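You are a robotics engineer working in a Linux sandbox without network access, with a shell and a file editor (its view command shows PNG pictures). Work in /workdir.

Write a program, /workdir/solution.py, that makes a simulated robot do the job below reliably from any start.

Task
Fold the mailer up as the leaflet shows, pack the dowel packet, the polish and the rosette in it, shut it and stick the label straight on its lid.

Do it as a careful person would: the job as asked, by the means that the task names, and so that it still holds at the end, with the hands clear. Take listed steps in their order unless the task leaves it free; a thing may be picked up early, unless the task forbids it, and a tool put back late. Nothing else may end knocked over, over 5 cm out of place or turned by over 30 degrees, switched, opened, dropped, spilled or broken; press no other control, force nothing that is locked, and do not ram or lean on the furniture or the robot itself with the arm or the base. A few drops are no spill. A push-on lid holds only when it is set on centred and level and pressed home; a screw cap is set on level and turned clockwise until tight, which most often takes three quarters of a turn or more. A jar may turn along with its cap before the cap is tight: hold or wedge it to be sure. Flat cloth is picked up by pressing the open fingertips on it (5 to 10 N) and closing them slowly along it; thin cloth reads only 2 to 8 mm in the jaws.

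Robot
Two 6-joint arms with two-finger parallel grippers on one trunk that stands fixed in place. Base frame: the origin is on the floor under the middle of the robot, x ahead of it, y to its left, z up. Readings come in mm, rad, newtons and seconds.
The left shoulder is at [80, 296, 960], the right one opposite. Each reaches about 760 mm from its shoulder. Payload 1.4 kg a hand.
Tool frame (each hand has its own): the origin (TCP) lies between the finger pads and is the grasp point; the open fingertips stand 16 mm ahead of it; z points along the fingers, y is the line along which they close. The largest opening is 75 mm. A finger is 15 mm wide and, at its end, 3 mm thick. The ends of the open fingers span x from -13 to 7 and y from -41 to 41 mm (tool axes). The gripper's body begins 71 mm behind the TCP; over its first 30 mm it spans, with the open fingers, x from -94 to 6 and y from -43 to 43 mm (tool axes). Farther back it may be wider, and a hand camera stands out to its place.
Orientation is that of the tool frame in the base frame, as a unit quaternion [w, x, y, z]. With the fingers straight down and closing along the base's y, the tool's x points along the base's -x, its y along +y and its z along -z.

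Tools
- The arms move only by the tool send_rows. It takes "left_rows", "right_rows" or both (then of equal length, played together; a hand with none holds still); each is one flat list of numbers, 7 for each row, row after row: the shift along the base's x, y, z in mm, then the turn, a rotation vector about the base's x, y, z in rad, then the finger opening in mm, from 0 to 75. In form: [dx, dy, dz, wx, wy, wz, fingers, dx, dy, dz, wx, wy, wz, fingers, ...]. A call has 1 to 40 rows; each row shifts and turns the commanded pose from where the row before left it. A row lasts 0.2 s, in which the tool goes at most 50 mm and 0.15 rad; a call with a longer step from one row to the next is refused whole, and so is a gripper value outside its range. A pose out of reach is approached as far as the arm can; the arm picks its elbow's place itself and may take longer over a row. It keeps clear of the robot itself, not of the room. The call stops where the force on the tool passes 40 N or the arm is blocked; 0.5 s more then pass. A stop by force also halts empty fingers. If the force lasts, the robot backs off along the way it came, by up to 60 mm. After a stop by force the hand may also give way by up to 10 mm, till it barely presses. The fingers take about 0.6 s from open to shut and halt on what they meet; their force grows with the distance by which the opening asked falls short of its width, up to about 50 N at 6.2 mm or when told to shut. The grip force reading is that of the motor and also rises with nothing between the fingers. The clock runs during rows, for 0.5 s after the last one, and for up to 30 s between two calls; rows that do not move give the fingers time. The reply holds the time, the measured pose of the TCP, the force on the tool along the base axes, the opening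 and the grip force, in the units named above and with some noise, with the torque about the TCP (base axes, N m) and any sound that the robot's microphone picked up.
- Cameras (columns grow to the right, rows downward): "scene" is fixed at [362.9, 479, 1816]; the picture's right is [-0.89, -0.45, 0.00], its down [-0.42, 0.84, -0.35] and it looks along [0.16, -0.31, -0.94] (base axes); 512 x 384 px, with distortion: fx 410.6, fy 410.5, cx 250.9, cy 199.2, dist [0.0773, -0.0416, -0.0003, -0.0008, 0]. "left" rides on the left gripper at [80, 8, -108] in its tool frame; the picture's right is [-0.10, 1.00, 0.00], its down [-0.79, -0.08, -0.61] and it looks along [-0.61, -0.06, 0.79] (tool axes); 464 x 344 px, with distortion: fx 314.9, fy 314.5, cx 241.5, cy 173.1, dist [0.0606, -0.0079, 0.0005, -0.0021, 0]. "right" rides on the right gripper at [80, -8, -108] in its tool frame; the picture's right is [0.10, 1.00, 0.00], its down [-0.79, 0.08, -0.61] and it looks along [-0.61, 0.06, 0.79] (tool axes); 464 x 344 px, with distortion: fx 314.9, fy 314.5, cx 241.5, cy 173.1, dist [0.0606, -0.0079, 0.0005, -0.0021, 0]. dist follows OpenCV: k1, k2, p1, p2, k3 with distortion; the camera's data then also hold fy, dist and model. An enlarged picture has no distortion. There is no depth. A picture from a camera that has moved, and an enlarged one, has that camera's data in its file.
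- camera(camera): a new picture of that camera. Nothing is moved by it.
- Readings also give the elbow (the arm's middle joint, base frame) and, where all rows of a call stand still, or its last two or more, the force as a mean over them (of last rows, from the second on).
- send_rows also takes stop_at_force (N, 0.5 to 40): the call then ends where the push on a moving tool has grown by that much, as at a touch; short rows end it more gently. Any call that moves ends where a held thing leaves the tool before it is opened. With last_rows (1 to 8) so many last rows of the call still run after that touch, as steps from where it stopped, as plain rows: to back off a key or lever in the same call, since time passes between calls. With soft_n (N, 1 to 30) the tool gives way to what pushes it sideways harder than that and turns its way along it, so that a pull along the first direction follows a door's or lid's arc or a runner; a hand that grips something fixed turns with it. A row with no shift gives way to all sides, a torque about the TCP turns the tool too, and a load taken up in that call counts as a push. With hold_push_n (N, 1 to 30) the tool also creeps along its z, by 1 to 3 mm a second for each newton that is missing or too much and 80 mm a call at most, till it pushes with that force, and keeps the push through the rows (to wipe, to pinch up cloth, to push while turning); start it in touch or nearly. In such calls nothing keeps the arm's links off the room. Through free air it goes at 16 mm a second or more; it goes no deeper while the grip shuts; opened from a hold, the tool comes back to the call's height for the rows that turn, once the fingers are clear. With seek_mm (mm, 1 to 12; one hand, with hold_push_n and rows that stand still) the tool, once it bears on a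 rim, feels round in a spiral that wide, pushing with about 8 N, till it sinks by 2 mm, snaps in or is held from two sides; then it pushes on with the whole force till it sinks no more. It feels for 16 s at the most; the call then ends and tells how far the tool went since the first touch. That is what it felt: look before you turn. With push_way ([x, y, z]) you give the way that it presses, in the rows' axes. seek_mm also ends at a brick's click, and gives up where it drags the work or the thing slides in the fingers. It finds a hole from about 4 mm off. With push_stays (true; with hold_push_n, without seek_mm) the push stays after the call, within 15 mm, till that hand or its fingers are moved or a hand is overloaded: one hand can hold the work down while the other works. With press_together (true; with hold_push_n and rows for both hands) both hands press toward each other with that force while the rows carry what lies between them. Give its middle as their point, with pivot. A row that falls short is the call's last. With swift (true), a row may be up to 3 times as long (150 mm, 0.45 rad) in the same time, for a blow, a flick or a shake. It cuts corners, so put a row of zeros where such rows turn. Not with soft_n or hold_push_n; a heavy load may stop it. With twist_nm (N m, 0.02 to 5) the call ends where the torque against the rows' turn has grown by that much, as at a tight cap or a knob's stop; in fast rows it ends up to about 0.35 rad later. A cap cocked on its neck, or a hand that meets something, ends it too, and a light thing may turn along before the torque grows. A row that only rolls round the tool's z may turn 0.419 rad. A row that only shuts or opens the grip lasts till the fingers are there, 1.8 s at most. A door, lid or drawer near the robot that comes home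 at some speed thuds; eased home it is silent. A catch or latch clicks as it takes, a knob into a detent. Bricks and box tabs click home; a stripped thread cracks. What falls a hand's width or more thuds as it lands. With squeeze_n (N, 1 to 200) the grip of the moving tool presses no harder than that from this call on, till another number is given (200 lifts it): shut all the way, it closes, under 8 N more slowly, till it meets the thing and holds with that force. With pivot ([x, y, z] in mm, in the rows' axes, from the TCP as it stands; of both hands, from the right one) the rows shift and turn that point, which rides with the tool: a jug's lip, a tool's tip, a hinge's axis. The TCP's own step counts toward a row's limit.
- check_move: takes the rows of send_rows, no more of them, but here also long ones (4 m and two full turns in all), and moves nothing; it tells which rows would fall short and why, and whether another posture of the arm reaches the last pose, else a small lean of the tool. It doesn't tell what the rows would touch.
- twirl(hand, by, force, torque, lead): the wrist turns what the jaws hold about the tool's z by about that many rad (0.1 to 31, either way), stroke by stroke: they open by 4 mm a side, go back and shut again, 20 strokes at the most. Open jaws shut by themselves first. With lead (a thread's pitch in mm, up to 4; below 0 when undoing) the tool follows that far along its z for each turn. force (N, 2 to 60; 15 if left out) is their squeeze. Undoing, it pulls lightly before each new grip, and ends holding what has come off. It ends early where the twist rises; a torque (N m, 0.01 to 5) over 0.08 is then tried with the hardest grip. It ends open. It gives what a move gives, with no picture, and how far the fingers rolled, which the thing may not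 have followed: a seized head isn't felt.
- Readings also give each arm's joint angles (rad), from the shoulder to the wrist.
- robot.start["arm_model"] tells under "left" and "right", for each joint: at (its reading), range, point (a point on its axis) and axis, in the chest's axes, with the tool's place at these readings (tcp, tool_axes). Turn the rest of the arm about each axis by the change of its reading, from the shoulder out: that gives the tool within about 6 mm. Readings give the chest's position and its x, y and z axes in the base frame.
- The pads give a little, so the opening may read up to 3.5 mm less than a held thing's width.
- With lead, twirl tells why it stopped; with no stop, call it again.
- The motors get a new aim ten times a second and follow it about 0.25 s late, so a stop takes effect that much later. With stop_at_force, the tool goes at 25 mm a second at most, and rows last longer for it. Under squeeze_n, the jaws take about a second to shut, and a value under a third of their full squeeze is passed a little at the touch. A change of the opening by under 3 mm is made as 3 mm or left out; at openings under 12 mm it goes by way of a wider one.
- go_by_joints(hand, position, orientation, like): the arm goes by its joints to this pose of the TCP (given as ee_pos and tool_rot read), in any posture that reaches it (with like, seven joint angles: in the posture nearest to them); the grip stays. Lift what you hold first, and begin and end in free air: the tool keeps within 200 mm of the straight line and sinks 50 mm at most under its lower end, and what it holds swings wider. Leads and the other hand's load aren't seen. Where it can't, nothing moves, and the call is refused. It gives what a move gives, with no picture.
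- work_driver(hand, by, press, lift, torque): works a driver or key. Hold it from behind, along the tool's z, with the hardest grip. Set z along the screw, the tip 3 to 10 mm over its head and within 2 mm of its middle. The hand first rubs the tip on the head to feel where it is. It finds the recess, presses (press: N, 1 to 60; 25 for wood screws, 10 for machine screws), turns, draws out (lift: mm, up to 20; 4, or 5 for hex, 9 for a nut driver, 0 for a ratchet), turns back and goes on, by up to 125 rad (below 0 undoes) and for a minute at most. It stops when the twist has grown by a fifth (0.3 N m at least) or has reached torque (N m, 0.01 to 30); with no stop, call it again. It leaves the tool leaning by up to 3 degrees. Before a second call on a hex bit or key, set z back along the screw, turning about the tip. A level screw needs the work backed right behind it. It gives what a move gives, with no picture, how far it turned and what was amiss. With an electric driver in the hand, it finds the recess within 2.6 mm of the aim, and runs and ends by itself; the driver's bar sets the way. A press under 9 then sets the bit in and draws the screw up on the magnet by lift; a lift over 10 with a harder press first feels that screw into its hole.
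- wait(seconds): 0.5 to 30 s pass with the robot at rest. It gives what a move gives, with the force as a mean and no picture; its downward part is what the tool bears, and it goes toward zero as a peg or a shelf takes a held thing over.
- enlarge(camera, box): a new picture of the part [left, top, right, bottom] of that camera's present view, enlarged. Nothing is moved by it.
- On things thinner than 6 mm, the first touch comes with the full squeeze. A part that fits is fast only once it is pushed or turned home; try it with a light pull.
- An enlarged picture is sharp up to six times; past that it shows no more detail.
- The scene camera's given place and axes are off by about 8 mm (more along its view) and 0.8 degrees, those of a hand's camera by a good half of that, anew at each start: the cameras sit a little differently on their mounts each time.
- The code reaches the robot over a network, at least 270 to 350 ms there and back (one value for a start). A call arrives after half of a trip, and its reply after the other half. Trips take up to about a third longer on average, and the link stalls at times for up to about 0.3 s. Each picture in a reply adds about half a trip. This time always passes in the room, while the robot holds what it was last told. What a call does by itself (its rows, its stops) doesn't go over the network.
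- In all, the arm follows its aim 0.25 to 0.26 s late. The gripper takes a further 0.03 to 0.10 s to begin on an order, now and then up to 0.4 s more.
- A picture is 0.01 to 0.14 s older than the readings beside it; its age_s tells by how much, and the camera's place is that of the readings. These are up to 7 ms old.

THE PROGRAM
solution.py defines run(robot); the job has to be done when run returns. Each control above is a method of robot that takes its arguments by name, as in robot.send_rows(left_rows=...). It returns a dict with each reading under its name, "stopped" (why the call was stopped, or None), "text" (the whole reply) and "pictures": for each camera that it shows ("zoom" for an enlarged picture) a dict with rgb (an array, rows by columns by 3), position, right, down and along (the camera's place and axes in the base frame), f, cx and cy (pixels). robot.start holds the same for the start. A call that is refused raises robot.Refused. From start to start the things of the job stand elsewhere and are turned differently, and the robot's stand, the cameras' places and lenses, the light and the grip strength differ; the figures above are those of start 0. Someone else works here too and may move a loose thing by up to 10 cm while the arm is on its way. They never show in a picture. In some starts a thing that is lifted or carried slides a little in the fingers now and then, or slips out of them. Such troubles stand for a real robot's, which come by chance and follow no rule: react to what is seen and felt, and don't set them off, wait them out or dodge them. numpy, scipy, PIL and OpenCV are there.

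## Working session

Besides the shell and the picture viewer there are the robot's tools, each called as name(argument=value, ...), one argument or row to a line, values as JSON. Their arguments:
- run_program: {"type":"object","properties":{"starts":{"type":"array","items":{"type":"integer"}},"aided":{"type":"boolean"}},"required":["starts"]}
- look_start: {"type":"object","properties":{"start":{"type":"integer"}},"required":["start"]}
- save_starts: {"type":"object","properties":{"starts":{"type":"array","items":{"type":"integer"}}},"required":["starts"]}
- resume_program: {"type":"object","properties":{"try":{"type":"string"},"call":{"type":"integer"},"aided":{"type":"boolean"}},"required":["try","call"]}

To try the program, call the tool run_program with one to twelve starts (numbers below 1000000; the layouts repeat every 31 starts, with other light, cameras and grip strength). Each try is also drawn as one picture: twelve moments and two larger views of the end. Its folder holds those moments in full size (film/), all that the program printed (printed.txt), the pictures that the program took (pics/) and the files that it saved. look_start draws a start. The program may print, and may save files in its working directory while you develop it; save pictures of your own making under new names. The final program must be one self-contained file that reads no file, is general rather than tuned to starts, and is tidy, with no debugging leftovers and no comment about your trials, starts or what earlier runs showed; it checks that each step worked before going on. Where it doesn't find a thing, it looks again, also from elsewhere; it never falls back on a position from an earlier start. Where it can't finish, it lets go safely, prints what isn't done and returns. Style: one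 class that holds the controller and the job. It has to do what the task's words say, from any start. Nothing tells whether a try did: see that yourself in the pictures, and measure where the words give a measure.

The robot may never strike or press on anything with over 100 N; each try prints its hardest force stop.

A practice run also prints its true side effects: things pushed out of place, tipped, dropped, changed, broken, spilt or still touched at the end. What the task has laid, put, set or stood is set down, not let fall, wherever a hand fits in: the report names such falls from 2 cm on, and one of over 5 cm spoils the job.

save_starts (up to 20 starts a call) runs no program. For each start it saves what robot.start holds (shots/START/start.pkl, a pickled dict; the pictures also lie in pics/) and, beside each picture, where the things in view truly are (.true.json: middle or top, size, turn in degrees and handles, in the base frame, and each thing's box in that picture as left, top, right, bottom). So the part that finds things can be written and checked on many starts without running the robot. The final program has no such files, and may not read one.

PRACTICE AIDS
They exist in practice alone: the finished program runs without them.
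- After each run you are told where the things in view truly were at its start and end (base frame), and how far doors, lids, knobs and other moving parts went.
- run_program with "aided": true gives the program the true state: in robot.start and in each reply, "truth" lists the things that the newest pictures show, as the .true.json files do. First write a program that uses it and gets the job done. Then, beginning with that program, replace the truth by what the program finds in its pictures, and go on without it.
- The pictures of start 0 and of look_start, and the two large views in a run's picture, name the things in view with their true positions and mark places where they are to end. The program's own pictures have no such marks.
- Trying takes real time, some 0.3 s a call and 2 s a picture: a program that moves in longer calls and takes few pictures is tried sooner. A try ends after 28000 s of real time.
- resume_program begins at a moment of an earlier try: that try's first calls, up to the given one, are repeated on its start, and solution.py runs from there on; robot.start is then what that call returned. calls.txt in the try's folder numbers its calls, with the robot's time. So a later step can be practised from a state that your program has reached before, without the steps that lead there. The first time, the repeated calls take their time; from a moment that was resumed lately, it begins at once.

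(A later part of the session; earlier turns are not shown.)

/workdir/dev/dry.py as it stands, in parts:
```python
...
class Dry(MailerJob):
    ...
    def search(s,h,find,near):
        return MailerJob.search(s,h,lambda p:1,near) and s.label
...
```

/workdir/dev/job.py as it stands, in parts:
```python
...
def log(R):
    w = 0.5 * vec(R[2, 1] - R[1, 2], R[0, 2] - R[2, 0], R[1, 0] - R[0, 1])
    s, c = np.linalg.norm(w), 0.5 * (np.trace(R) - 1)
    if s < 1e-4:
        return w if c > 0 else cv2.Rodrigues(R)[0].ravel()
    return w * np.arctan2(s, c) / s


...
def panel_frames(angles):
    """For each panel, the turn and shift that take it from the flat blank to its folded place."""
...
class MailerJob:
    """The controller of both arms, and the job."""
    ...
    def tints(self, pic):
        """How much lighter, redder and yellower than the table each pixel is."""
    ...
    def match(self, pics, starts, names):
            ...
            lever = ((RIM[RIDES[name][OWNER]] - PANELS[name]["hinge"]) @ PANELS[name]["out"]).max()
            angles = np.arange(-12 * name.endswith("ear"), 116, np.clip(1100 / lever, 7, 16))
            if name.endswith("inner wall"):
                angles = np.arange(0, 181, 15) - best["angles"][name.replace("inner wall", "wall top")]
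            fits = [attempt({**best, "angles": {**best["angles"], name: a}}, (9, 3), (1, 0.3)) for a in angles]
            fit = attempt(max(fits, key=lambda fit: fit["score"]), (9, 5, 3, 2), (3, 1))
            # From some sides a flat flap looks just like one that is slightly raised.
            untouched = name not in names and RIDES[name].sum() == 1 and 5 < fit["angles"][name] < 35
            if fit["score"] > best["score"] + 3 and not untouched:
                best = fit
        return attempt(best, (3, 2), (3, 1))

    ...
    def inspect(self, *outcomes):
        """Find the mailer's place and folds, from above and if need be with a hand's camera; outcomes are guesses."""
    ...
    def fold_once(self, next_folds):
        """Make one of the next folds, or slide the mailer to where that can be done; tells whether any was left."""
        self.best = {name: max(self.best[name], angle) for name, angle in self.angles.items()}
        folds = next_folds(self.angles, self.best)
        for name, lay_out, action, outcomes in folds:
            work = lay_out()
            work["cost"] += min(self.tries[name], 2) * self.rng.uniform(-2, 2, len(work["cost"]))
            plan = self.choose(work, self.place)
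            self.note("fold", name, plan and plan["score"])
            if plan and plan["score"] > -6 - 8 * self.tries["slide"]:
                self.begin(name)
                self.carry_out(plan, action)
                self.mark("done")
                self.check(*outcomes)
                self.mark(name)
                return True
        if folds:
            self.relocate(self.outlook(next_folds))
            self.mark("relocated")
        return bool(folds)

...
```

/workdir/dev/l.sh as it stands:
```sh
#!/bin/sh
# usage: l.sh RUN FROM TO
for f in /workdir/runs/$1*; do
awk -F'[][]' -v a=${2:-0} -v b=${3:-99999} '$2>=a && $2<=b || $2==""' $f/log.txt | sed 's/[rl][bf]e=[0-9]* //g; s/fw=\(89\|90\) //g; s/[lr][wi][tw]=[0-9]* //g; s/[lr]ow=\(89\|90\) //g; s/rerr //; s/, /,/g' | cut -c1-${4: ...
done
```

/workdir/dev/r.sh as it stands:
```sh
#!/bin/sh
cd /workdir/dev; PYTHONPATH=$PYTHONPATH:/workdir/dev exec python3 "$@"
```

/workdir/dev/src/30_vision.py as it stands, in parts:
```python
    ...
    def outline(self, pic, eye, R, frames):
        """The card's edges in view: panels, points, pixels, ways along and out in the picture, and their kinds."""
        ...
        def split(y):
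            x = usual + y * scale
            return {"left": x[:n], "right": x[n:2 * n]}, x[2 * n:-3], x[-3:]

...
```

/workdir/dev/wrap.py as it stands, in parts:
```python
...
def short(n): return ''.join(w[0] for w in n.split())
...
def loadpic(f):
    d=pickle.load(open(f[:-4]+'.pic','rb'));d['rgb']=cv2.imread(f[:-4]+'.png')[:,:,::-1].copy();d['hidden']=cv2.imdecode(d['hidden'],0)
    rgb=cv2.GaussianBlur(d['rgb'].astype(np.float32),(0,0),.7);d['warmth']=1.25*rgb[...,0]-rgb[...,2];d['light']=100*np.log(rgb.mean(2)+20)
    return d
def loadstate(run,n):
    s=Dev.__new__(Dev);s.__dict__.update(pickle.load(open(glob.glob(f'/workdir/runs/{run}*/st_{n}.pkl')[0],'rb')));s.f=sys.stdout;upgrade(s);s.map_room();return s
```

```bash
cd /workdir/dev; for s in 37 57 60 62 63 36 51 53 54 59 64; do echo "== $s"; ./l.sh 099_start$s 100 420 250 | grep -E "seen|plan (left|right)|\] \[[-0-9,]*\] plan|MARK raise the back|fold raise the back" | awk '/fold raise the back/{on=1;next} /MARK raise the back/{on=0} on' | python3 -c "
import sys,re
out=[]
for l in sys.stdin:
    if 'seen' in l: out.append('-> '+' '.join(re.findall(r'\b(?:bw|l)=-?\d+',l.split('|')[0]))+'\n')
    elif re.search('plan (left|right)',l): out.append(re.search(r'plan (\w)\w+ \([^,]*,(.*?\),.*?)\) (\S+) (\[.*?\])',l).expand(r'\1 \2 \3 \4'))
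    else: last=re.search(r'\] (\[.*?\]) plan.*err (\[.*?\])',l);out=[o for o in out if not o.startswith('@') or out.index(o)<max([i for i,x in enumerate(out) if x.startswith('->')]+[-1])];out.append('@'+last[1]+last[2])
print(' '.join(out[:9]),end='')"; done
```

```text
== 37
l -64,(45,45),0,-1 8.3 [-129.6,-29.4,7.0] @[25,158][0.3,2.1,-2.9] -> l=25
 l 30,(45,45),15,-1 8.9 [-127.4,-7.4,4.3] @[35,158][0.9,3.4,-1.9] -> l=25
 l 64,(45,20),15,-1 8.6 [-128.8,-8.5,6.0] @[35,158][0.9,4.8,-2.0] -> l=25
== 57
-> l=17
 l 30,(45,45),35,-1 4.7 [-175.0,-20.0,4.4] @[25,158][4.3,3.8,0.2] -> bw=6 l=21
 l 30,(45,45),35,-1 6.3 [-177.4,3.1,4.8] @[30,158][2.3,3.7,0.5] -> bw=7 l=21
 l 30,(45,45),35,-1 6.4 [-177.4,3.1,4.8] @[30,158][2.4,3.9,-0.8]== 60
l 30,(45,45),15,-1 1.4 [-129.6,-29.4,7.0] @[24,158][1.1,3.6,-2.5] -> bw=7 l=19
 l 30,(45,20),15,-1 2.5 [-129.6,-29.4,7.0] @[28,158][-1.5,4.6,-3.8] -> bw=9 l=21
 l 30,(35,0),15,-1 5.6 [-129.6,-29.4,7.0] @[30,158][1.0,4.4,0.5] -> bw=10 l=21
== 62
l -64,(45,45),0,-1 8.3 [-129.6,-29.4,7.0] @[23,158][3.4,2.5,-1.1] -> bw=10 l=18
 l -64,(45,45),0,-1 9.4 [-129.6,-29.4,7.0] @[27,158][-1.3,2.0,-1.8] -> bw=13 l=22
 l 30,(45,20),15,-1 9.2 [-127.4,-7.4,4.3] @[31,158][3.2,4.7,0.5] -> bw=13 l=23
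== 63
l 30,(45,20),15,-1 0.6 [-129.6,-29.4,7.0] @[23,158][0.5,2.8,-0.5] -> l=26
 l -64,(45,45),15,-1 3.3 [-179.3,-30.4,4.1] @[37,158][0.0,1.3,-1.6] -> l=25
 l -64,(45,45),15,-1 6.7 [-179.3,-30.4,4.1] @[35,158][-0.9,1.5,-1.7] -> l=25
== 36
l -30,(45,45),-15,-1 10.0 [-175.7,-15.0,3.9] @[23,158][1.1,0.6,4.6] -> bw=83 l=20
== 51
r 30,(45,45),0,1 9.0 [179.1,-15.7,3.7] @[22,158][-3.0,-0.6,3.5] -> bw=83 l=25
== 53
r 30,(45,45),0,1 10.1 [176.3,18.1,6.3] @[24,158][-5.2,-5.5,6.7] -> bw=84 l=23
== 54
l 30,(45,45),35,-1 5.2 [-185.4,-0.4,4.6] @[26,158][7.3,3.2,10.2] -> bw=85 l=19
== 59
-> bw=5 l=7
 l -30,(45,45),0,-1 7.1 [-127.4,-7.4,4.3] @[13,158][-0.3,-3.2,2.6] -> bw=82 l=21
 l 30,(45,45),0,-1 9.5 [-127.4,-7.4,4.3] @[30,158][0.2,-5.9,5.8] -> bw=87 l=23
== 64
l 30,(45,20),-15,-1 0.9 [-166.7,-25.2,7.5] @[22,158][0.1,5.7,6.7] -> bw=82 l=21
 l -30,(45,45),0,-1 9.9 [-129.6,-29.4,7.0] @[31,158][5.8,-6.4,9.5] -> bw=87 l=22
```

```bash
cd /workdir/dev; ./l.sh 099_start62 156 222 150 | grep -E "\] \[[-0-9,]*\] plan|peek|hold" | sed 's/ F \[[^]]*\]//' | head -30;  ./l.sh 099_start54 142 176 150 | grep -E "\] \[[-0-9,]*\] plan|peek|hold" | sed 's/ F \[[^]]*\]//' | head -20
```

```text
[163] hold r tipM [-136.4,-32.5,-0.8] err [-6.8,-3.1,-7.8] 1.8 g 0.0
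[167] [0,16,0] plan [ 0. -0.  0.] extra [0. 0. 0.] l tipM [-65.6,237.8,21.6] err [-1.6,-0.0,-1.3] 0.7 g 0.0
[168] [2,24,7] plan [ 0.  -0.2  0.3] extra [0.2 0.1 0.3] l tipM [-63.8,224.1,68.5] err [0.2,1.2,-3.1] 0.6 g 0.0
[169] [3,33,17] plan [ 0.  -0.6  0.4] extra [0.2 0.2 1. ] l tipM [-63.4,192.9,115.3] err [0.7,1.1,-1.7] 0.6 g 0.0
[170] [3,33,27] plan [ 0.  -0.6  0.3] extra [0.1 0.1 1.3] l tipM [-62.9,170.3,139.7] err [1.1,2.6,-1.2] 0.9 g 0.0
[171] [3,33,38] plan [ 0.  -0.7  0.2] extra [ 0.1 -0.4  1.3] l tipM [-63.2,139.3,160.6] err [0.8,1.5,-0.4] 0.2 g 0.0
[172] [3,33,50] plan [ 0.  -0.7  0.1] extra [-0.  -0.8  1.2] l tipM [-63.7,102.7,176.6] err [0.3,-0.3,1.4] 0.4 g 0.0
[173] [3,33,62] plan [ 0.  -0.7 -0.1] extra [-0.  -0.9  0.9] l tipM [-64.7,61.7,184.4] err [-0.7,-2.9,2.2] 0.5 g 0.0
[174] [3,33,75] plan [ 0.  -0.7 -0.3] extra [ 0.  -0.3  0.7] l tipM [-66.8,21.6,181.9] err [-2.8,-3.0,1.7] 1.0 g 0.0
[175] [0,31,88] plan [ 0.  -0.7 -0.4] extra [0.3 0.3 0.7] l tipM [-62.8,3.0,148.2] err [1.2,-1.4,3.5] 0.5 g 0.0
[176] [29,102] plan [ 0.  -0.8 -0.7] extra [0.2 0.3 0.1] l tipM [-63.5,-3.9,107.9] err [0.5,-0.0,-0.3] 0.4 g 0.0
[177] [25,115] plan [ 0.  -0.9 -1.1] extra [0.2 0.4 0.1] l tipM [-63.7,0.7,73.7] err [0.3,0.2,-1.2] 0.6 g 0.0
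[178] [23,129] plan [ 0.  -0.7 -1.4] extra [0.1 0.5 0.4] l tipM [-67.1,-3.7,54.2] err [-3.1,1.3,-2.5] 0.7 g 0.0
[179] [23,144] plan [ 0.  -0.4 -1.6] extra [0.4 0.4 0.8] l tipM [-64.9,-14.2,39.2] err [-0.9,2.6,-2.2] 0.7 g 0.0
[180] [23,158] plan [ 0.   0.  -1.6] extra [ 0.4 -0.   1. ] l tipM [-65.3,-22.6,21.4] err [-1.3,2.0,-1.9] 0.5 g 0.0
[181] [23,158] plan [ 0.   0.  -1.6] extra [ 0.5 -0.4  1.1] l tipM [-60.6,-22.1,22.2] err [3.4,2.5,-1.1] 1.2 g 0.0
[182] peek fw=23 bw=10 l=17 | in ([491.0,217.0,743.0],19.0)
[197] hold r tipM [-135.6,-31.7,-0.3] err [-6.0,-2.3,-7.3] 1.6 g 0.0
[202] [0,18,10] plan [ 0. -0.  0.] extra [0. 0. 0.] l tipM [-65.4,227.1,63.4] err [-1.4,-0.0,-0.9] 0.6 g 0.0
[203] [1,25,17] plan [ 0.  -0.2  0.2] extra [0.2 0.1 0.2] l tipM [-63.4,205.3,101.6] err [0.6,0.3,-2.1] 0.2 g 0.0
[204] [3,35,27] plan [ 0.  -0.6  0.3] extra [0.1 0.3 0.8] l tipM [-64.7,164.9,142.6] err [-0.7,0.5,-0.2] 0.6 g 0.0
[205] [3,37,38] plan [ 0.  -0.7  0.2] extra [0.2 0.1 0.7] l tipM [-64.2,131.9,161.6] err [-0.2,1.6,-1.5] 0.7 g 0.0
[206] [3,37,49] plan [ 0.  -0.7  0. ] extra [ 0.3 -0.1  0.9] l tipM [-62.5,97.6,176.0] err [1.5,1.7,0.4] 0.5 g 0.0
[207] [3,37,62] plan [ 0.  -0.7 -0.1] extra [ 0.1 -0.6  0.6] l tipM [-64.6,58.4,181.7] err [-0.6,0.4,0.7] 0.3 g 0.0
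[208] [3,37,74] plan [ 0.  -0.6 -0.3] extra [ 0.2 -0.9  0.4] l tipM [-65.1,14.3,178.2] err [-1.1,-3.9,0.4] 1.1 g 0.0
[209] [1,35,87] plan [ 0.  -0.7 -0.5] extra [0.3 0.3 0.8] l tipM [-62.6,-2.7,145.9] err [1.3,-1.7,2.4] 0.6 g 0.0
[210] [33,101] plan [ 0.  -0.8 -0.7] extra [0.1 0.5 0.5] l tipM [-63.9,-7.7,107.8] err [0.1,-0.1,0.9] 0.1 g 0.0
[211] [29,115] plan [ 0.  -0.8 -1.1] extra [0.1 0.4 0.3] l tipM [-64.0,-0.8,74.1] err [-0.0,0.6,-0.4] 0.5 g 0.0
[212] [27,129] plan [ 0.  -0.7 -1.5] extra [0.1 0.3 0.3] l tipM [-67.7,-4.2,52.5] err [-3.7,1.2,-3.3] 0.7 g 0.0
[213] [27,143] plan [ 0.  -0.3 -1.6] extra [0.4 0.4 0.9] l tipM [-62.2,-15.8,39.4] err [1.8,1.2,-0.8] 0.7 g 0.0
[148] hold r tipM [-186.4,-6.0,-0.1] err [-1.1,-5.5,-4.7] 1.4 g 0.0
[155] [0,17,2] plan [ 0. -0.  0.] extra [0. 0. 0.] l tipM [28.7,235.0,31.1] err [-1.3,-1.1,-2.2] 0.5 g 0.0
[156] [1,26,9] plan [ 0.  -0.2  0.3] extra [0.  0.1 0.3] l tipM [30.1,220.5,77.3] err [0.1,1.4,-2.2] 0.1 g 0.0
[157] [3,35,18] plan [ 0.  -0.6  0.4] extra [-0.1  0.   0.6] l tipM [28.0,185.9,122.3] err [-2.0,1.9,-2.3] 0.3 g 0.0
[158] [3,35,29] plan [ 0.  -0.7  0.3] extra [ 0.3 -0.3  0.8] l tipM [29.3,161.1,144.4] err [-0.7,1.3,-1.9] 0.3 g 0.0
[159] [3,35,40] plan [ 0.  -0.7  0.1] extra [ 0.3 -0.4  1. ] l tipM [30.3,130.4,164.0] err [0.3,0.4,-0.3] 0.3 g 0.0
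[160] [3,35,51] plan [ 0.  -0.7  0. ] extra [ 0.3 -0.5  1. ] l tipM [30.3,95.5,178.4] err [0.3,-0.2,1.6] 0.5 g 0.0
[161] [3,35,64] plan [ 0.  -0.7 -0.1] extra [ 0.3 -0.5  0.8] l tipM [31.7,57.5,185.0] err [1.7,-0.6,2.8] 0.8 g 0.0
[162] [3,35,76] plan [ 0.  -0.7 -0.3] extra [ 0.2 -0.4  0.5] l tipM [32.4,20.6,179.9] err [2.4,0.5,2.8] 0.8 g 0.0
[163] [0,34,89] plan [ 0.  -0.7 -0.5] extra [-0.  -0.4  0.3] l tipM [29.7,-0.0,147.9] err [-0.3,-2.7,5.5] 1.3 g 0.0
[164] [31,102] plan [ 0.  -0.8 -0.7] extra [ 0.5 -0.4 -0.6] l tipM [29.8,-6.8,109.5] err [-0.2,-3.2,2.3] 1.0 g 0.0
[165] [27,116] plan [ 0.  -0.9 -1.2] extra [ 0.5  0.  -0.9] l tipM [31.7,-0.9,82.5] err [1.7,-3.2,6.6] 1.5 g 0.0
[166] [26,130] plan [ 0.  -0.7 -1.5] extra [ 0.7  0.2 -1.8] l tipM [31.6,-6.9,60.3] err [1.6,-2.7,1.4] 0.8 g 0.0
[167] [26,144] plan [ 0.  -0.3 -1.6] extra [ 0.2  0.8 -1.6] l tipM [31.0,-15.6,46.5] err [1.0,0.9,3.1] 0.8 g 0.0
[168] [26,158] plan [ 0.   0.1 -1.6] extra [ 0.6  0.4 -2.3] l tipM [37.2,-20.3,37.4] err [7.2,4.5,12.4] 2.3 g 0.0
[169] [26,158] plan [ 0.   0.1 -1.6] extra [ 1.  -0.7 -2.8] l tipM [37.3,-21.6,35.2] err [7.3,3.2,10.2] 2.3 g 0.0
[170] peek fw=15 rbe=-18 bw=144 lbe=-18 l=36 | in ([481.0,177.0,743.0],-8.0)
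    raise Failure("the mailer offers no hold by which to slide it")
job.Failure: the mailer offers no hold by which to slide it
```

```bash
cd /workdir/runs; cat > /tmp/t.py <<'E'
import glob,re
for d in sorted(glob.glob('/workdir/runs/0[79][0-9]*')):
    try:L=open(d+'/log.txt').read().split('\n')
    except: continue
    prev={};out=[]
    for i,l in enumerate(L):
        if ' seen ' not in l or '| true' not in l: continue
        a,b=l.split('| true');s={k:int(v) for k,v in re.findall(r'(\w+)=(-?\d+)',a)};t={k:int(v) for k,v in re.findall(r'(\w+)=(-?\d+)',b)}
        what=L[i+1].split('MARK')[1].split(' t ')[0] if 'MARK' in L[i+1] else '~'
        what=''.join(w[0] for w in what.split())
        if what in('ltlb','stbwu'): out.append(f"{what} bw {prev.get('bw')}>{s.get('bw')}({t.get('bw','')}) l {prev.get('l')}>{s.get('l')}")
        if what in('stfwu',): out.append(f"{what} {prev.get('fw')}>{s.get('fw')}")
        if what[:3]=='tit': w='bw' if 'be' in what else 'fw';out.append(f"{w}{prev.get(w)}>{s.get(w)}")
        prev=s
    if out: print(d[14:25],'; '.join(out))
E
python3 /tmp/t.py; cd ../dev; sed -n '/def fit_edges/,/def sight/p' src/30_vision.py
```

```text
091_start11 bw80>60; fw85>85
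095_start50 bw84>76; fw82>69; bw76>76; fw69>70; stfwu 70>83
099_start36 fw84>69; bw75>66; bw66>61; fw83>72; stbwu bw 61>80() l 24>25; stfwu 72>83
099_start51 fw87>88; fw88>76; bw77>66; fw76>70; bw71>64; stbwu bw 64>80() l 22>23
099_start53 bw78>64; fw85>72; fw72>71; bw63>61; stbwu bw 61>84() l 25>21; ltlb bw 84>62() l 21>22; stbwu bw 62>81() l 22>22
099_start54 bw80>62; fw85>71; bw62>61; fw71>71; stbwu bw 60>84() l 23>18; stfwu 71>87; ltlb bw 84>60(63) l 18>21; stbwu bw 60>83() l 21>15
099_start59 fw84>69; bw81>88; bw78>67; fw83>70; stbwu bw 67>82() l 23>22; stfwu 70>84; bw76>66; stbwu bw 66>81() l 23>23; ltlb bw 80>66() l 21>21; stbwu bw 66>79() l 21>21
099_start64 fw84>78
    def fit_edges(self, pics, reaches, shift=(0, 0), hinges=None, start=None):
        """Fit the mailer's place, some folds and the cameras' poses to pictures, each within its spread."""
        hinges, start = hinges or {}, start or dict(place=self.place, angles=self.angles)
        n = 3 + len(hinges)
        spread = np.r_[shift[0], shift[0], shift[1], list(hinges.values()),
                       np.repeat([pic["doubt"] for pic in pics], 3)] + 1e-6
        x = np.zeros(len(spread))
        x[n:n + len(start.get("mounts", ()))] = start.get("mounts", ())

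        def state():
            M, origin = box_frame(start["place"] + x[:3])
            folds = {name: start["angles"][name] + a for name, a in zip(hinges, x[3:])}
            return start["place"] + x[:3], {**start["angles"], **folds}, [
                ((pic["at"] + pic["R"] @ own[:3] - origin) @ M, M.T @ pic["R"] @ exp(own[3:]))
                for pic, own in zip(pics, x[n:].reshape(-1, 6))]

        for reach in reaches:
            (place, angles, cameras), rows = state(), []
            frames = panel_frames(angles)
            for i, (pic, (eye, R)) in enumerate(zip(pics, cameras)):
                edges = self.outline(pic, eye, R, frames)
                offsets, clear = self.evidence(pic, edges, reach)
                j = np.argmax(np.minimum(clear, 3 + clear / 4) * np.exp(-0.5 * (offsets / reach) ** 2), 1)
                j = j.clip(1, len(offsets) - 2)
                a, b, c = (clear[np.arange(len(j)), j + step] for step in (-1, 0, 1))
                offset = offsets[j] + 0.5 * np.clip(0.5 * (a - c) / np.minimum(a - 2 * b + c, -1e-3), -1, 1)
                P, d = edges["point"], (edges["point"] - eye) @ R
                moves = [*(box_frame(place)[0][:2] @ R), np.radians(cross(Z, P)) @ R]
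                for name in hinges:
                    axes, t = frames[name]
                    swing = cross(axes @ PANELS[name]["axis"], P - axes @ PANELS[name]["hinge"] - t)
                    moves.append(np.radians(swing) @ R * RIDES[name][edges["panel"], None])
                moves += [-axis for axis in (X, Y, Z)] + [-cross(axis, d) for axis in (X, Y, Z)]
                J = np.zeros((len(P), len(x)))
                J[:, np.r_[:n, n + 6 * i:n + 6 * i + 6]] = np.stack(
                    [dot(pixel(d + 1e-5 * move, pic) - edges["uv"], edges["out"]) / 1e-5 for move in moves], 1)
                weight = (b > 1) * np.where(edges["kind"] == SHADE, 0.08, 0.25)
                rows.append((J, offset, weight, np.maximum(1.2, 0.8 * pic["f"] / d[:, 2]), edges["panel"], b))
            J, offset, weight, leeway, panel, clear = (np.concatenate(part) for part in zip(*rows))
            change = np.zeros(len(x))
            for _ in range(6):
                w = weight / (1 + ((offset - J @ change) / max(0.5, reach / 5)) ** 2) / max(0.5, reach / 3) ** 2
                H = J.T @ (J * w[:, None])
                change = np.linalg.solve(H + np.diag(spread ** -2), J.T @ (w * offset) - x * spread ** -2)
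            x += change
        place, angles, cameras = state()
        return dict(place=place, angles=angles, cameras=cameras, mounts=x[n:], H=H, panel=panel,
                    spread=dict(zip(hinges, np.sqrt(np.diag(np.linalg.inv(H + np.diag(spread ** -2))))[3:])),
                    hit=np.clip(clear - 0.5, 0, 1) * (np.abs(offset - J @ change) < leeway))

    # ---------------------------------------------------------------- calibration

    def sight(self, pic):
```

```bash
cd /workdir/dev; cat > vis.py <<'E'
from wrap import *
import re
def checks(run):
    d=glob.glob(f'/workdir/runs/{run}*')[0];L=open(d+'/log.txt').read().split('\n');nm=1
    P=sorted(glob.glob(d+'/p*.pic'));S=sorted(int(re.findall(r'st_(\d+)',f)[0]) for f in glob.glob(d+'/st_*.pkl'))
    for i,l in enumerate(L):
        if ' match ' in l: nm=int(l.split()[2])
        if ' seen ' in l and '| true' in l:
            n=int(l[1:l.index(']')]);what=L[i+1].split('MARK ')[1].split(' t ')[0] if 'MARK' in L[i+1] else '~'
            a,b=l.split('| true');f=lambda x:{k:int(v) for k,v in re.findall(r'(\w+)=(-?\d+)',x)}
            yield dict(run=run,n=n,what=what,seen=f(a),true=f(b),pics=[p for p in P if int(os.path.basename(p)[1:5])<=n][-nm:],state=max([k for k in S if k<=n] or [S[0]]))
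def redo(c,prior=None,talk=False):
    s=loadstate(c['run'],c['state']);pics=[loadpic(p) for p in c['pics']]
    s.place,s.angles=pics[0]['place'],dict(prior or pics[0]['angles']);out=()
    if c['what'] not in('~','relocated') and not c['what'].startswith('STEP'):
        for nf in (s.next_folds,s.next_flaps):
            s.tries.clear()
            for f in nf(pics[0]['angles'],s.best):
                if f[0]==c['what']: out=f[3]
    q=iter(pics[1:]);s.park=lambda*a:None;s.zoom=lambda*a:pics[0];s.look=lambda*a:next(q)
    def over(names,tried):
        if len(tried)+1>=len(pics): return False
        tried.append(('left',0));return True
    s.look_over=over;s.note=s.say if talk else lambda*a:None
    s.inspect(*out);return s
E
cat > /tmp/x.py <<'E'
from vis import *
import job,inspect as I,textwrap
src=textwrap.dedent(I.getsource(MailerJob.match)).replace('''        if fit["score"] > best["score"] + 3 and not untouched:''','''        if fit["score"] > best["score"] + 3 and not untouched:
            print(f"   [{len(pics)}] {short(name)}{'*'*(name in names)} {best['angles'][name]:.0f}>{fit['angles'][name]:.0f} +{fit['score']-best['score']:.0f}",end='')''')
g=dict(vars(job),short=short);exec(src,g);MailerJob.match=g['match']
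W={'095_start50':(589,670,733),'098_start45':(114,),'099_start36':(615,672,729,769),'099_start41':(180,207,235,317,335),'099_start51':(199,384,711,741),'099_start53':(421,455,673,710,740),'099_start54':(434,652),'099_start59':(272,514),'099_start64':(220,261)}
for r,ns in W.items():
    for c in checks(r):
        if c['n'] in ns:
            print(r[-2:],c['n'],short(c['what']),end=':');s=redo(c);print()
E
time ./r.sh /tmp/x.py
```

```text
50 589 ltlow:
50 670 ltrow:   [2] liw 4>93 +8
50 733 ctrow:   [1] lw 0>0 +11   [1] liw 92>3 +3   [2] l 14>13 +10
45 114 ltl:   [1] bw* -4>-10 +24   [2] lbe 0>3 +14
36 615 rtrow:   [1] low 89>52 +59   [1] liw 93>42 +18
36 672 r:   [1] lfe 88>69 +4
36 729 r:   [1] lfe 70>100 +13
36 769 rtlow:   [1] liw* 92>68 +12
41 180 ~:   [1] low 0>6 +6   [1] liw 0>94 +36   [2] low 3>0 +4
41 207 ~:   [1] lfe 0>55 +22
41 235 r:   [1] liw 96>0 +36
41 317 rtbw:   [1] bw* 4>33 +133   [1] l 18>67 +15   [1] lfe 51>4 +23   [1] lbe 0>-12 +6   [1] rbe 0>36 +11   [1] row 0>7 +7   [1] riw 0>0 +79   [2] bw* 20>20 +9   [2] low 0>3 +14
41 335 r:   [1] rbe 37>2 +9
51 199 rtbw:   [1] bw* 87>83 +31   [1] liw 0>-1 +6
51 384 ~:   [1] fw 70>88 +31   [1] liw 2>0 +44
51 711 rtrow:   [1] l 20>52 +4   [1] rw 0>80 +13   [1] riw* 92>3 +11   [2] low 89>54 +60   [2] liw 91>43 +57
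51 741 r:   [1] lfe 89>52 +7   [2] lfe 52>69 +11
53 421 ltlow:   [2] low* 9>37 +31   [3] low* 37>63 +6
53 455 ctlow:   [1] low 63>12 +59
53 673 rtrow:   [2] rfe 91>53 +4
53 710 r:   [1] rfe 54>86 +3   [1] lbe 89>89 +12   [1] riw 2>94 +14   [2] l 20>19 +10
53 740 rtrow:   [1] bw 89>77 +49   [1] riw* 96>-2 +46   [2] l 17>13 +4
54 434 ltlow:   [2] liw 0>3 +29   [2] lbe 81>83 +9
54 652 rtrow:   [1] low 89>89 +7   [1] riw* 3>0 +48   [1] lw 0>112 +4   [2] bw 87>86 +8   [2] l 21>61 +60   [2] lw 113>0 +19   [2] rw 0>63 +16   [2] l 61>61 +4
59 272 rtfw:   [1] fw* 97>59 +127
59 514 ltlow:   [1] lbe 87>3 +7
64 220 rtfw:   [1] fw* 21>52 +28   [1] lfe 0>84 +10   [1] lbe -4>5 +7   [1] rbe -10>4 +7   [1] lw 0>112 +6   [2] fw* 61>66 +52   [2] bw 81>79 +85   [2] l 30>30 +49   [2] lfe 82>2 +35   [2] lbe 3>-9 +17   [2] rbe 3>-11 +17
64 261 rtfw:   [1] lbe 54>4 +3   [2] lw 0>79 +13   [2] bw 44>44 +4   [2] l 69>68 +4
real	2m14.139s
user	2m1.109s
sys	0m1.454s
```

```bash
cd /workdir/dev; cat >> vis.py <<'E'
def draw(s,pics,fit):
    out=[]
    for pic,(eye,R) in zip(pics,fit['cameras']):
        im=cv2.resize(pic['rgb'][:,:,::-1],(512,384));k=np.array([512/pic['rgb'].shape[1],384/pic['rgb'].shape[0]])
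        e=s.outline(pic,eye,R,panel_frames(fit['angles']));n=sum(o[1] for o in out)
        for uv,h in zip(e['uv'],fit['hit'][n:]): cv2.circle(im,tuple((uv*k).astype(int).tolist()),1,(0,255,0) if h>.4 else (0,0,255),-1)
        out.append((im,len(e['uv'])))
    return [o[0] for o in out]
def show(rows):
    w=max(map(len,rows));cv2.imwrite('/workdir/pics/a.png',np.vstack([np.hstack(r+[0*r[0]]*(w-len(r))) for r in rows]))
def spied(c,**k):
    fits=[];m=MailerJob.match
    def match(s,pics,*a): f=m(s,pics,*a);fits.append((list(pics),f));return f
    MailerJob.match=match
    try: s=redo(c,**k)
    finally: MailerJob.match=m
    return s,fits
def get(r,n): return next(c for c in checks(r) if c['n']==n)
E
cat > /tmp/x.py <<'E'
from vis import *
rows=[]
for r,n in(('099_start54',652),('099_start64',220),('099_start53',421)):
    s,f=spied(get(r,n));rows.append(draw(s,*f[-1])[:3])
    if len(rows[-1])<3: rows[-1]+=draw(s,*f[0])
show(rows)
E
./r.sh /tmp/x.py; sed -n '/def outline/,/def fit_edges/p' src/30_vision.py
```

```text
    def outline(self, pic, eye, R, frames):
        """The card's edges in view: panels, points, pixels, ways along and out in the picture, and their kinds."""
        axes, shifts = (np.array(part)[OWNER] for part in zip(*frames.values()))
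        P, N = np.einsum("nij,nj->ni", axes, RIM) + shifts, np.einsum("nij,nj->ni", axes, OUTWARD)
        sight = unit(eye - P)
        face = axes[..., 2] * np.sign(dot(sight, axes[..., 2]))[:, None]
        depth, cut_face = (P - eye) @ R[:, 2], CUT * np.maximum(dot(sight, N), 0)
        fluted = (np.abs(OUTWARD[:, 1]) > 0.75) & (CARD * cut_face * pic["f"] > 1.5 * depth)
        P = P + CARD / 2 * face * np.where(fluted, 0, np.where(cut_face > 0, -1, 1))[:, None]
        uv = pixel((P - eye) @ R, pic)
        k = np.flatnonzero((depth > 30) & (sample(pic["hidden"], uv, 1) == 0) & (CUT | (dot(sight, face) > 0.12)))
        first, far = cast(eye, P[k] - 0.5 * N[k] - eye, frames)
        k = k[(first == OWNER[k]) | ((far - 1) * depth[k] > -2)]
        d, uv, face, N = (P[k] - eye) @ R, uv[k], face[k], N[k]
        along = pixel(d + cross(N, face) @ R, pic) - uv
        out = unit(along[:, ::-1] * [1, -1] + 1e-9)
        beyond = np.where((dot(sight[k], face) > 0.2)[:, None], N, -face)
        out *= np.sign(dot(pixel(d + beyond @ R, pic) - uv, out))[:, None]
        behind, far = cast(eye, rays(uv + out * 1.3 * pic["f"] / d[:, 2:], {**pic, "R": R}), frames)
        gap = far - np.linalg.norm(d, axis=1)
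        slant = np.abs(dot(face, np.array([axes[:, 2] for axes, _ in frames.values()])[behind]))
        kind = np.where(fluted[k], FLUTES, np.where(behind < 0, BARE, SHADE))
        seen = (kind != SHADE) | (behind != OWNER[k]) & ((gap > 10) | CUT[k] & (gap > -4) & (slant < 0.9))
        return dict(panel=OWNER[k][seen], point=P[k][seen], uv=uv[seen], along=along[seen], out=out[seen], kind=kind[seen])

    @staticmethod
    def evidence(pic, edges, reach):
        """How clearly the picture shows each edge at offsets across its expected place; 1 is just enough."""
        offsets = np.arange(-reach - 1, reach + 1.01, 0.5)
        across = edges["uv"][:, None] + offsets[:, None] * edges["out"][:, None]
        bare, shade, flutes = (edges["kind"] == kind for kind in (BARE, SHADE, FLUTES))
        found = np.zeros((len(across), len(offsets) - 4))
        warmth, light = sample(pic["warmth"], across[bare], np.nan), sample(pic["light"], across[shade], np.nan)
        found[bare], found[shade] = (warmth[:, :-4] - warmth[:, 4:]) / 10, np.abs(light[:, :-4] - light[:, 4:]) / 6
        along = np.arange(-4.5, 4.6, 1.5)[:, None, None, None] * edges["along"][flutes, None]
        light = sample(pic["light"], across[flutes] + along, np.nan)
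        ripple = np.nan_to_num(np.sqrt(np.mean(np.diff(light, 2, axis=0) ** 2, 0)))
        found[flutes] = uniform_filter1d(ripple, 5, axis=1)[:, 2:-2] / 6
        return offsets[2:-2], np.nan_to_num(found) * (sample(pic["hidden"], across[:, 2:-2], 1) == 0)

    def fit_edges(self, pics, reaches, shift=(0, 0), hinges=None, start=None):
```

View /workdir/pics/a.png

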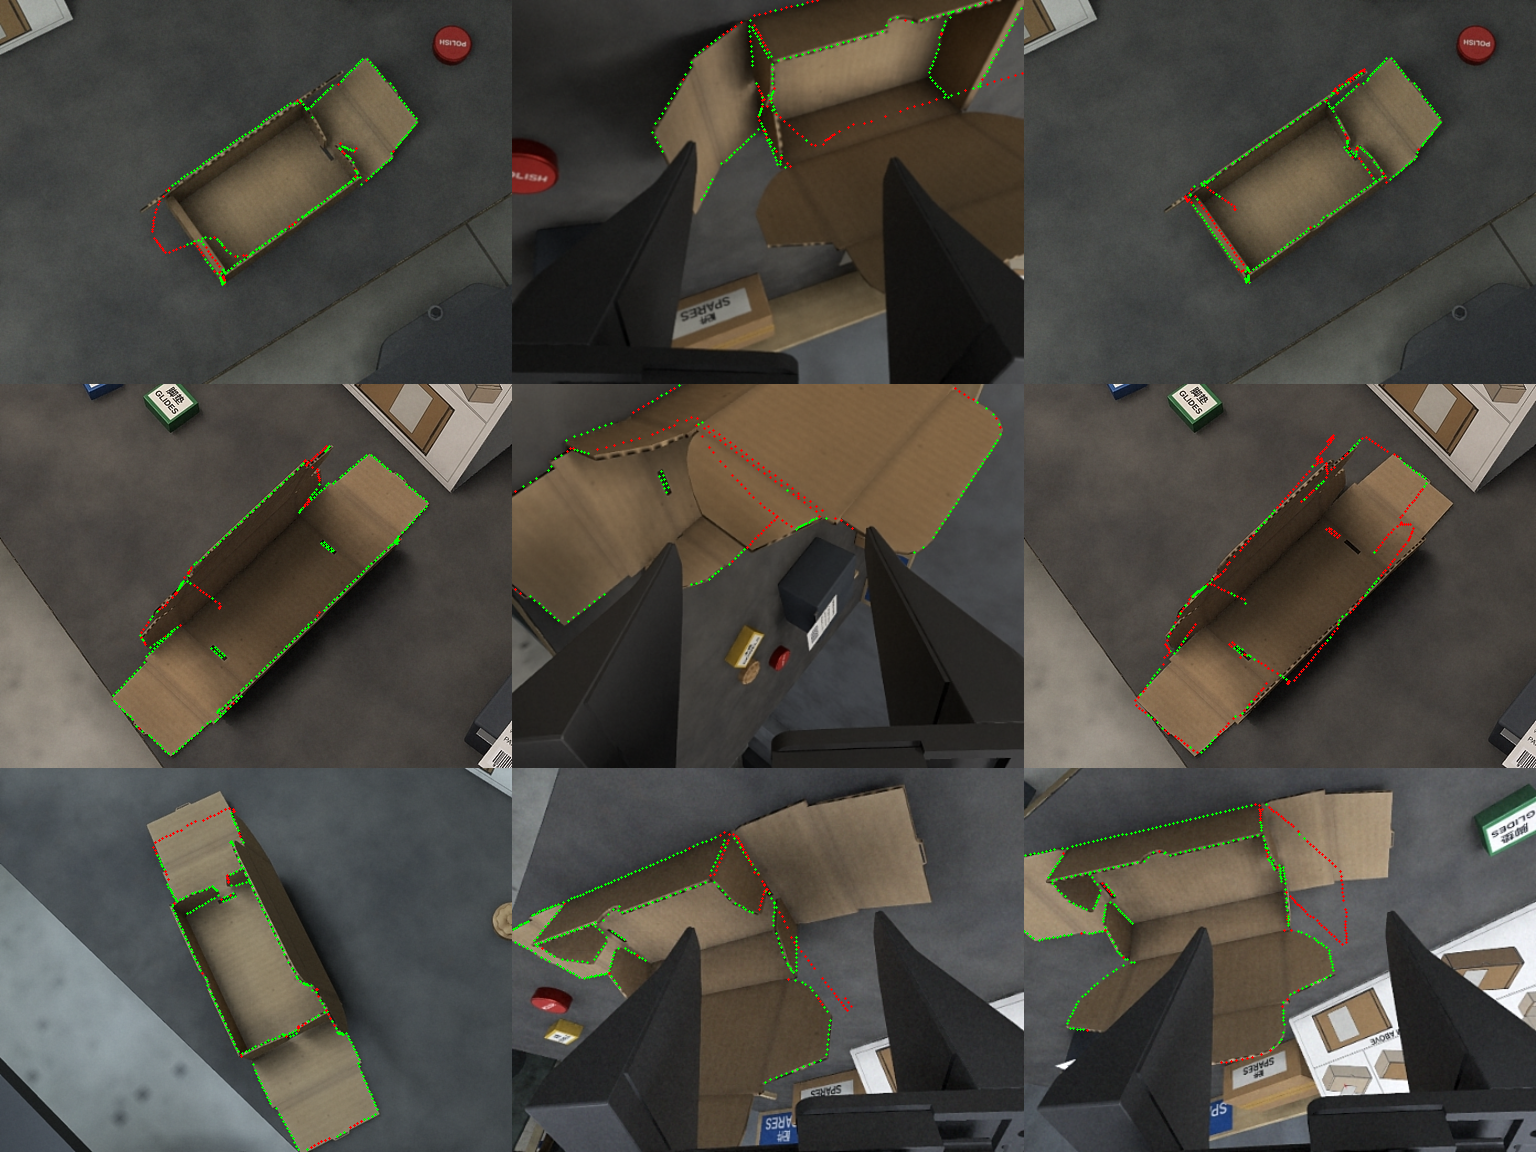

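```bash
cd /workdir/dev; sed -n '/def tints/,/^$/p' src/*.py; sed -n '/def look(/,/def zoom/p' src/30_vision.py; cat > /tmp/x.py <<'E'
from vis import *
rows=[[],[],[],[]]
for i,(r,n,k) in enumerate((('099_start54',652,1),('099_start64',220,1),('099_start53',421,1),('099_start53',421,0),('099_start41',180,0),('099_start41',207,0))):
    c=get(r,n);s=loadstate(r,c['state']);pic=loadpic(c['pics'][k])
    _,red,yellow=s.tints(pic);card=np.clip(np.minimum(red/.08,yellow/.12),0,1)
    rows[i//3*2].append(cv2.resize(pic['rgb'][:,:,::-1],(400,300)));rows[i//3*2+1].append(cv2.resize(np.dstack([card*255]*3).astype(np.uint8),(400,300)))
show(rows)
E
./r.sh /tmp/x.py
```

```text
    def tints(self, pic):
        """How much lighter, redder and yellower than the table each pixel is."""
        tone = np.log(cv2.GaussianBlur(pic["rgb"].astype(np.float32), (0, 0), 0.7) + 12)
        zone = GRID[::4, ::4]
        zone = zone[(np.abs(zone[..., 0] - max(self.edge, 330) - 170) < 160) & (np.abs(zone[..., 1] - 100) < 500)]
        uv, sights = project(zone, pic), unit(zone - pic["at"])
        u, v = uv[(sample(pic["hidden"], uv, 1) == 0) & (sights @ pic["R"][:, 2] > 0.3) & (sights[:, 2] < -0.3)].astype(int).T
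        tones = tone[v, u] if len(u) > 20 else tone[pic["hidden"] == 0]
        r, g, b = np.moveaxis(tone - np.median(tones[tones.mean(1) <= np.percentile(tones.mean(1), 60)], 0), -1, 0)
        return (r + g + b) / 3, r - g, g - b

    def look(self, hand=None, box=None):
        """A picture of a hand's camera or the scene's, with its calibrated pose and the parts that the robot hides."""
        name = hand or "scene"
        if box is None:
            pic = self.call("camera", camera=name)["pictures"][name]
        else:
            pic = self.call("enlarge", camera=name, box=[int(v) for v in box])["pictures"]["zoom"]
        pic["hand"], pic["q"] = hand, hand and self.links(hand)
        pic["at"], pic["R"] = self.camera_pose(hand, pic["q"]) if hand else self.scene_pose()
        pic["hidden"], pic["doubt"] = self.robot_mask(pic), (2.5, 0.008) if hand else (0.1, 1e-4)
        rgb = cv2.GaussianBlur(pic["rgb"].astype(np.float32), (0, 0), 0.7)
        pic["warmth"], pic["light"] = 1.25 * rgb[..., 0] - rgb[..., 2], 100 * np.log(rgb.mean(2) + 20)
        return pic

    def zoom(self, point, width):
```

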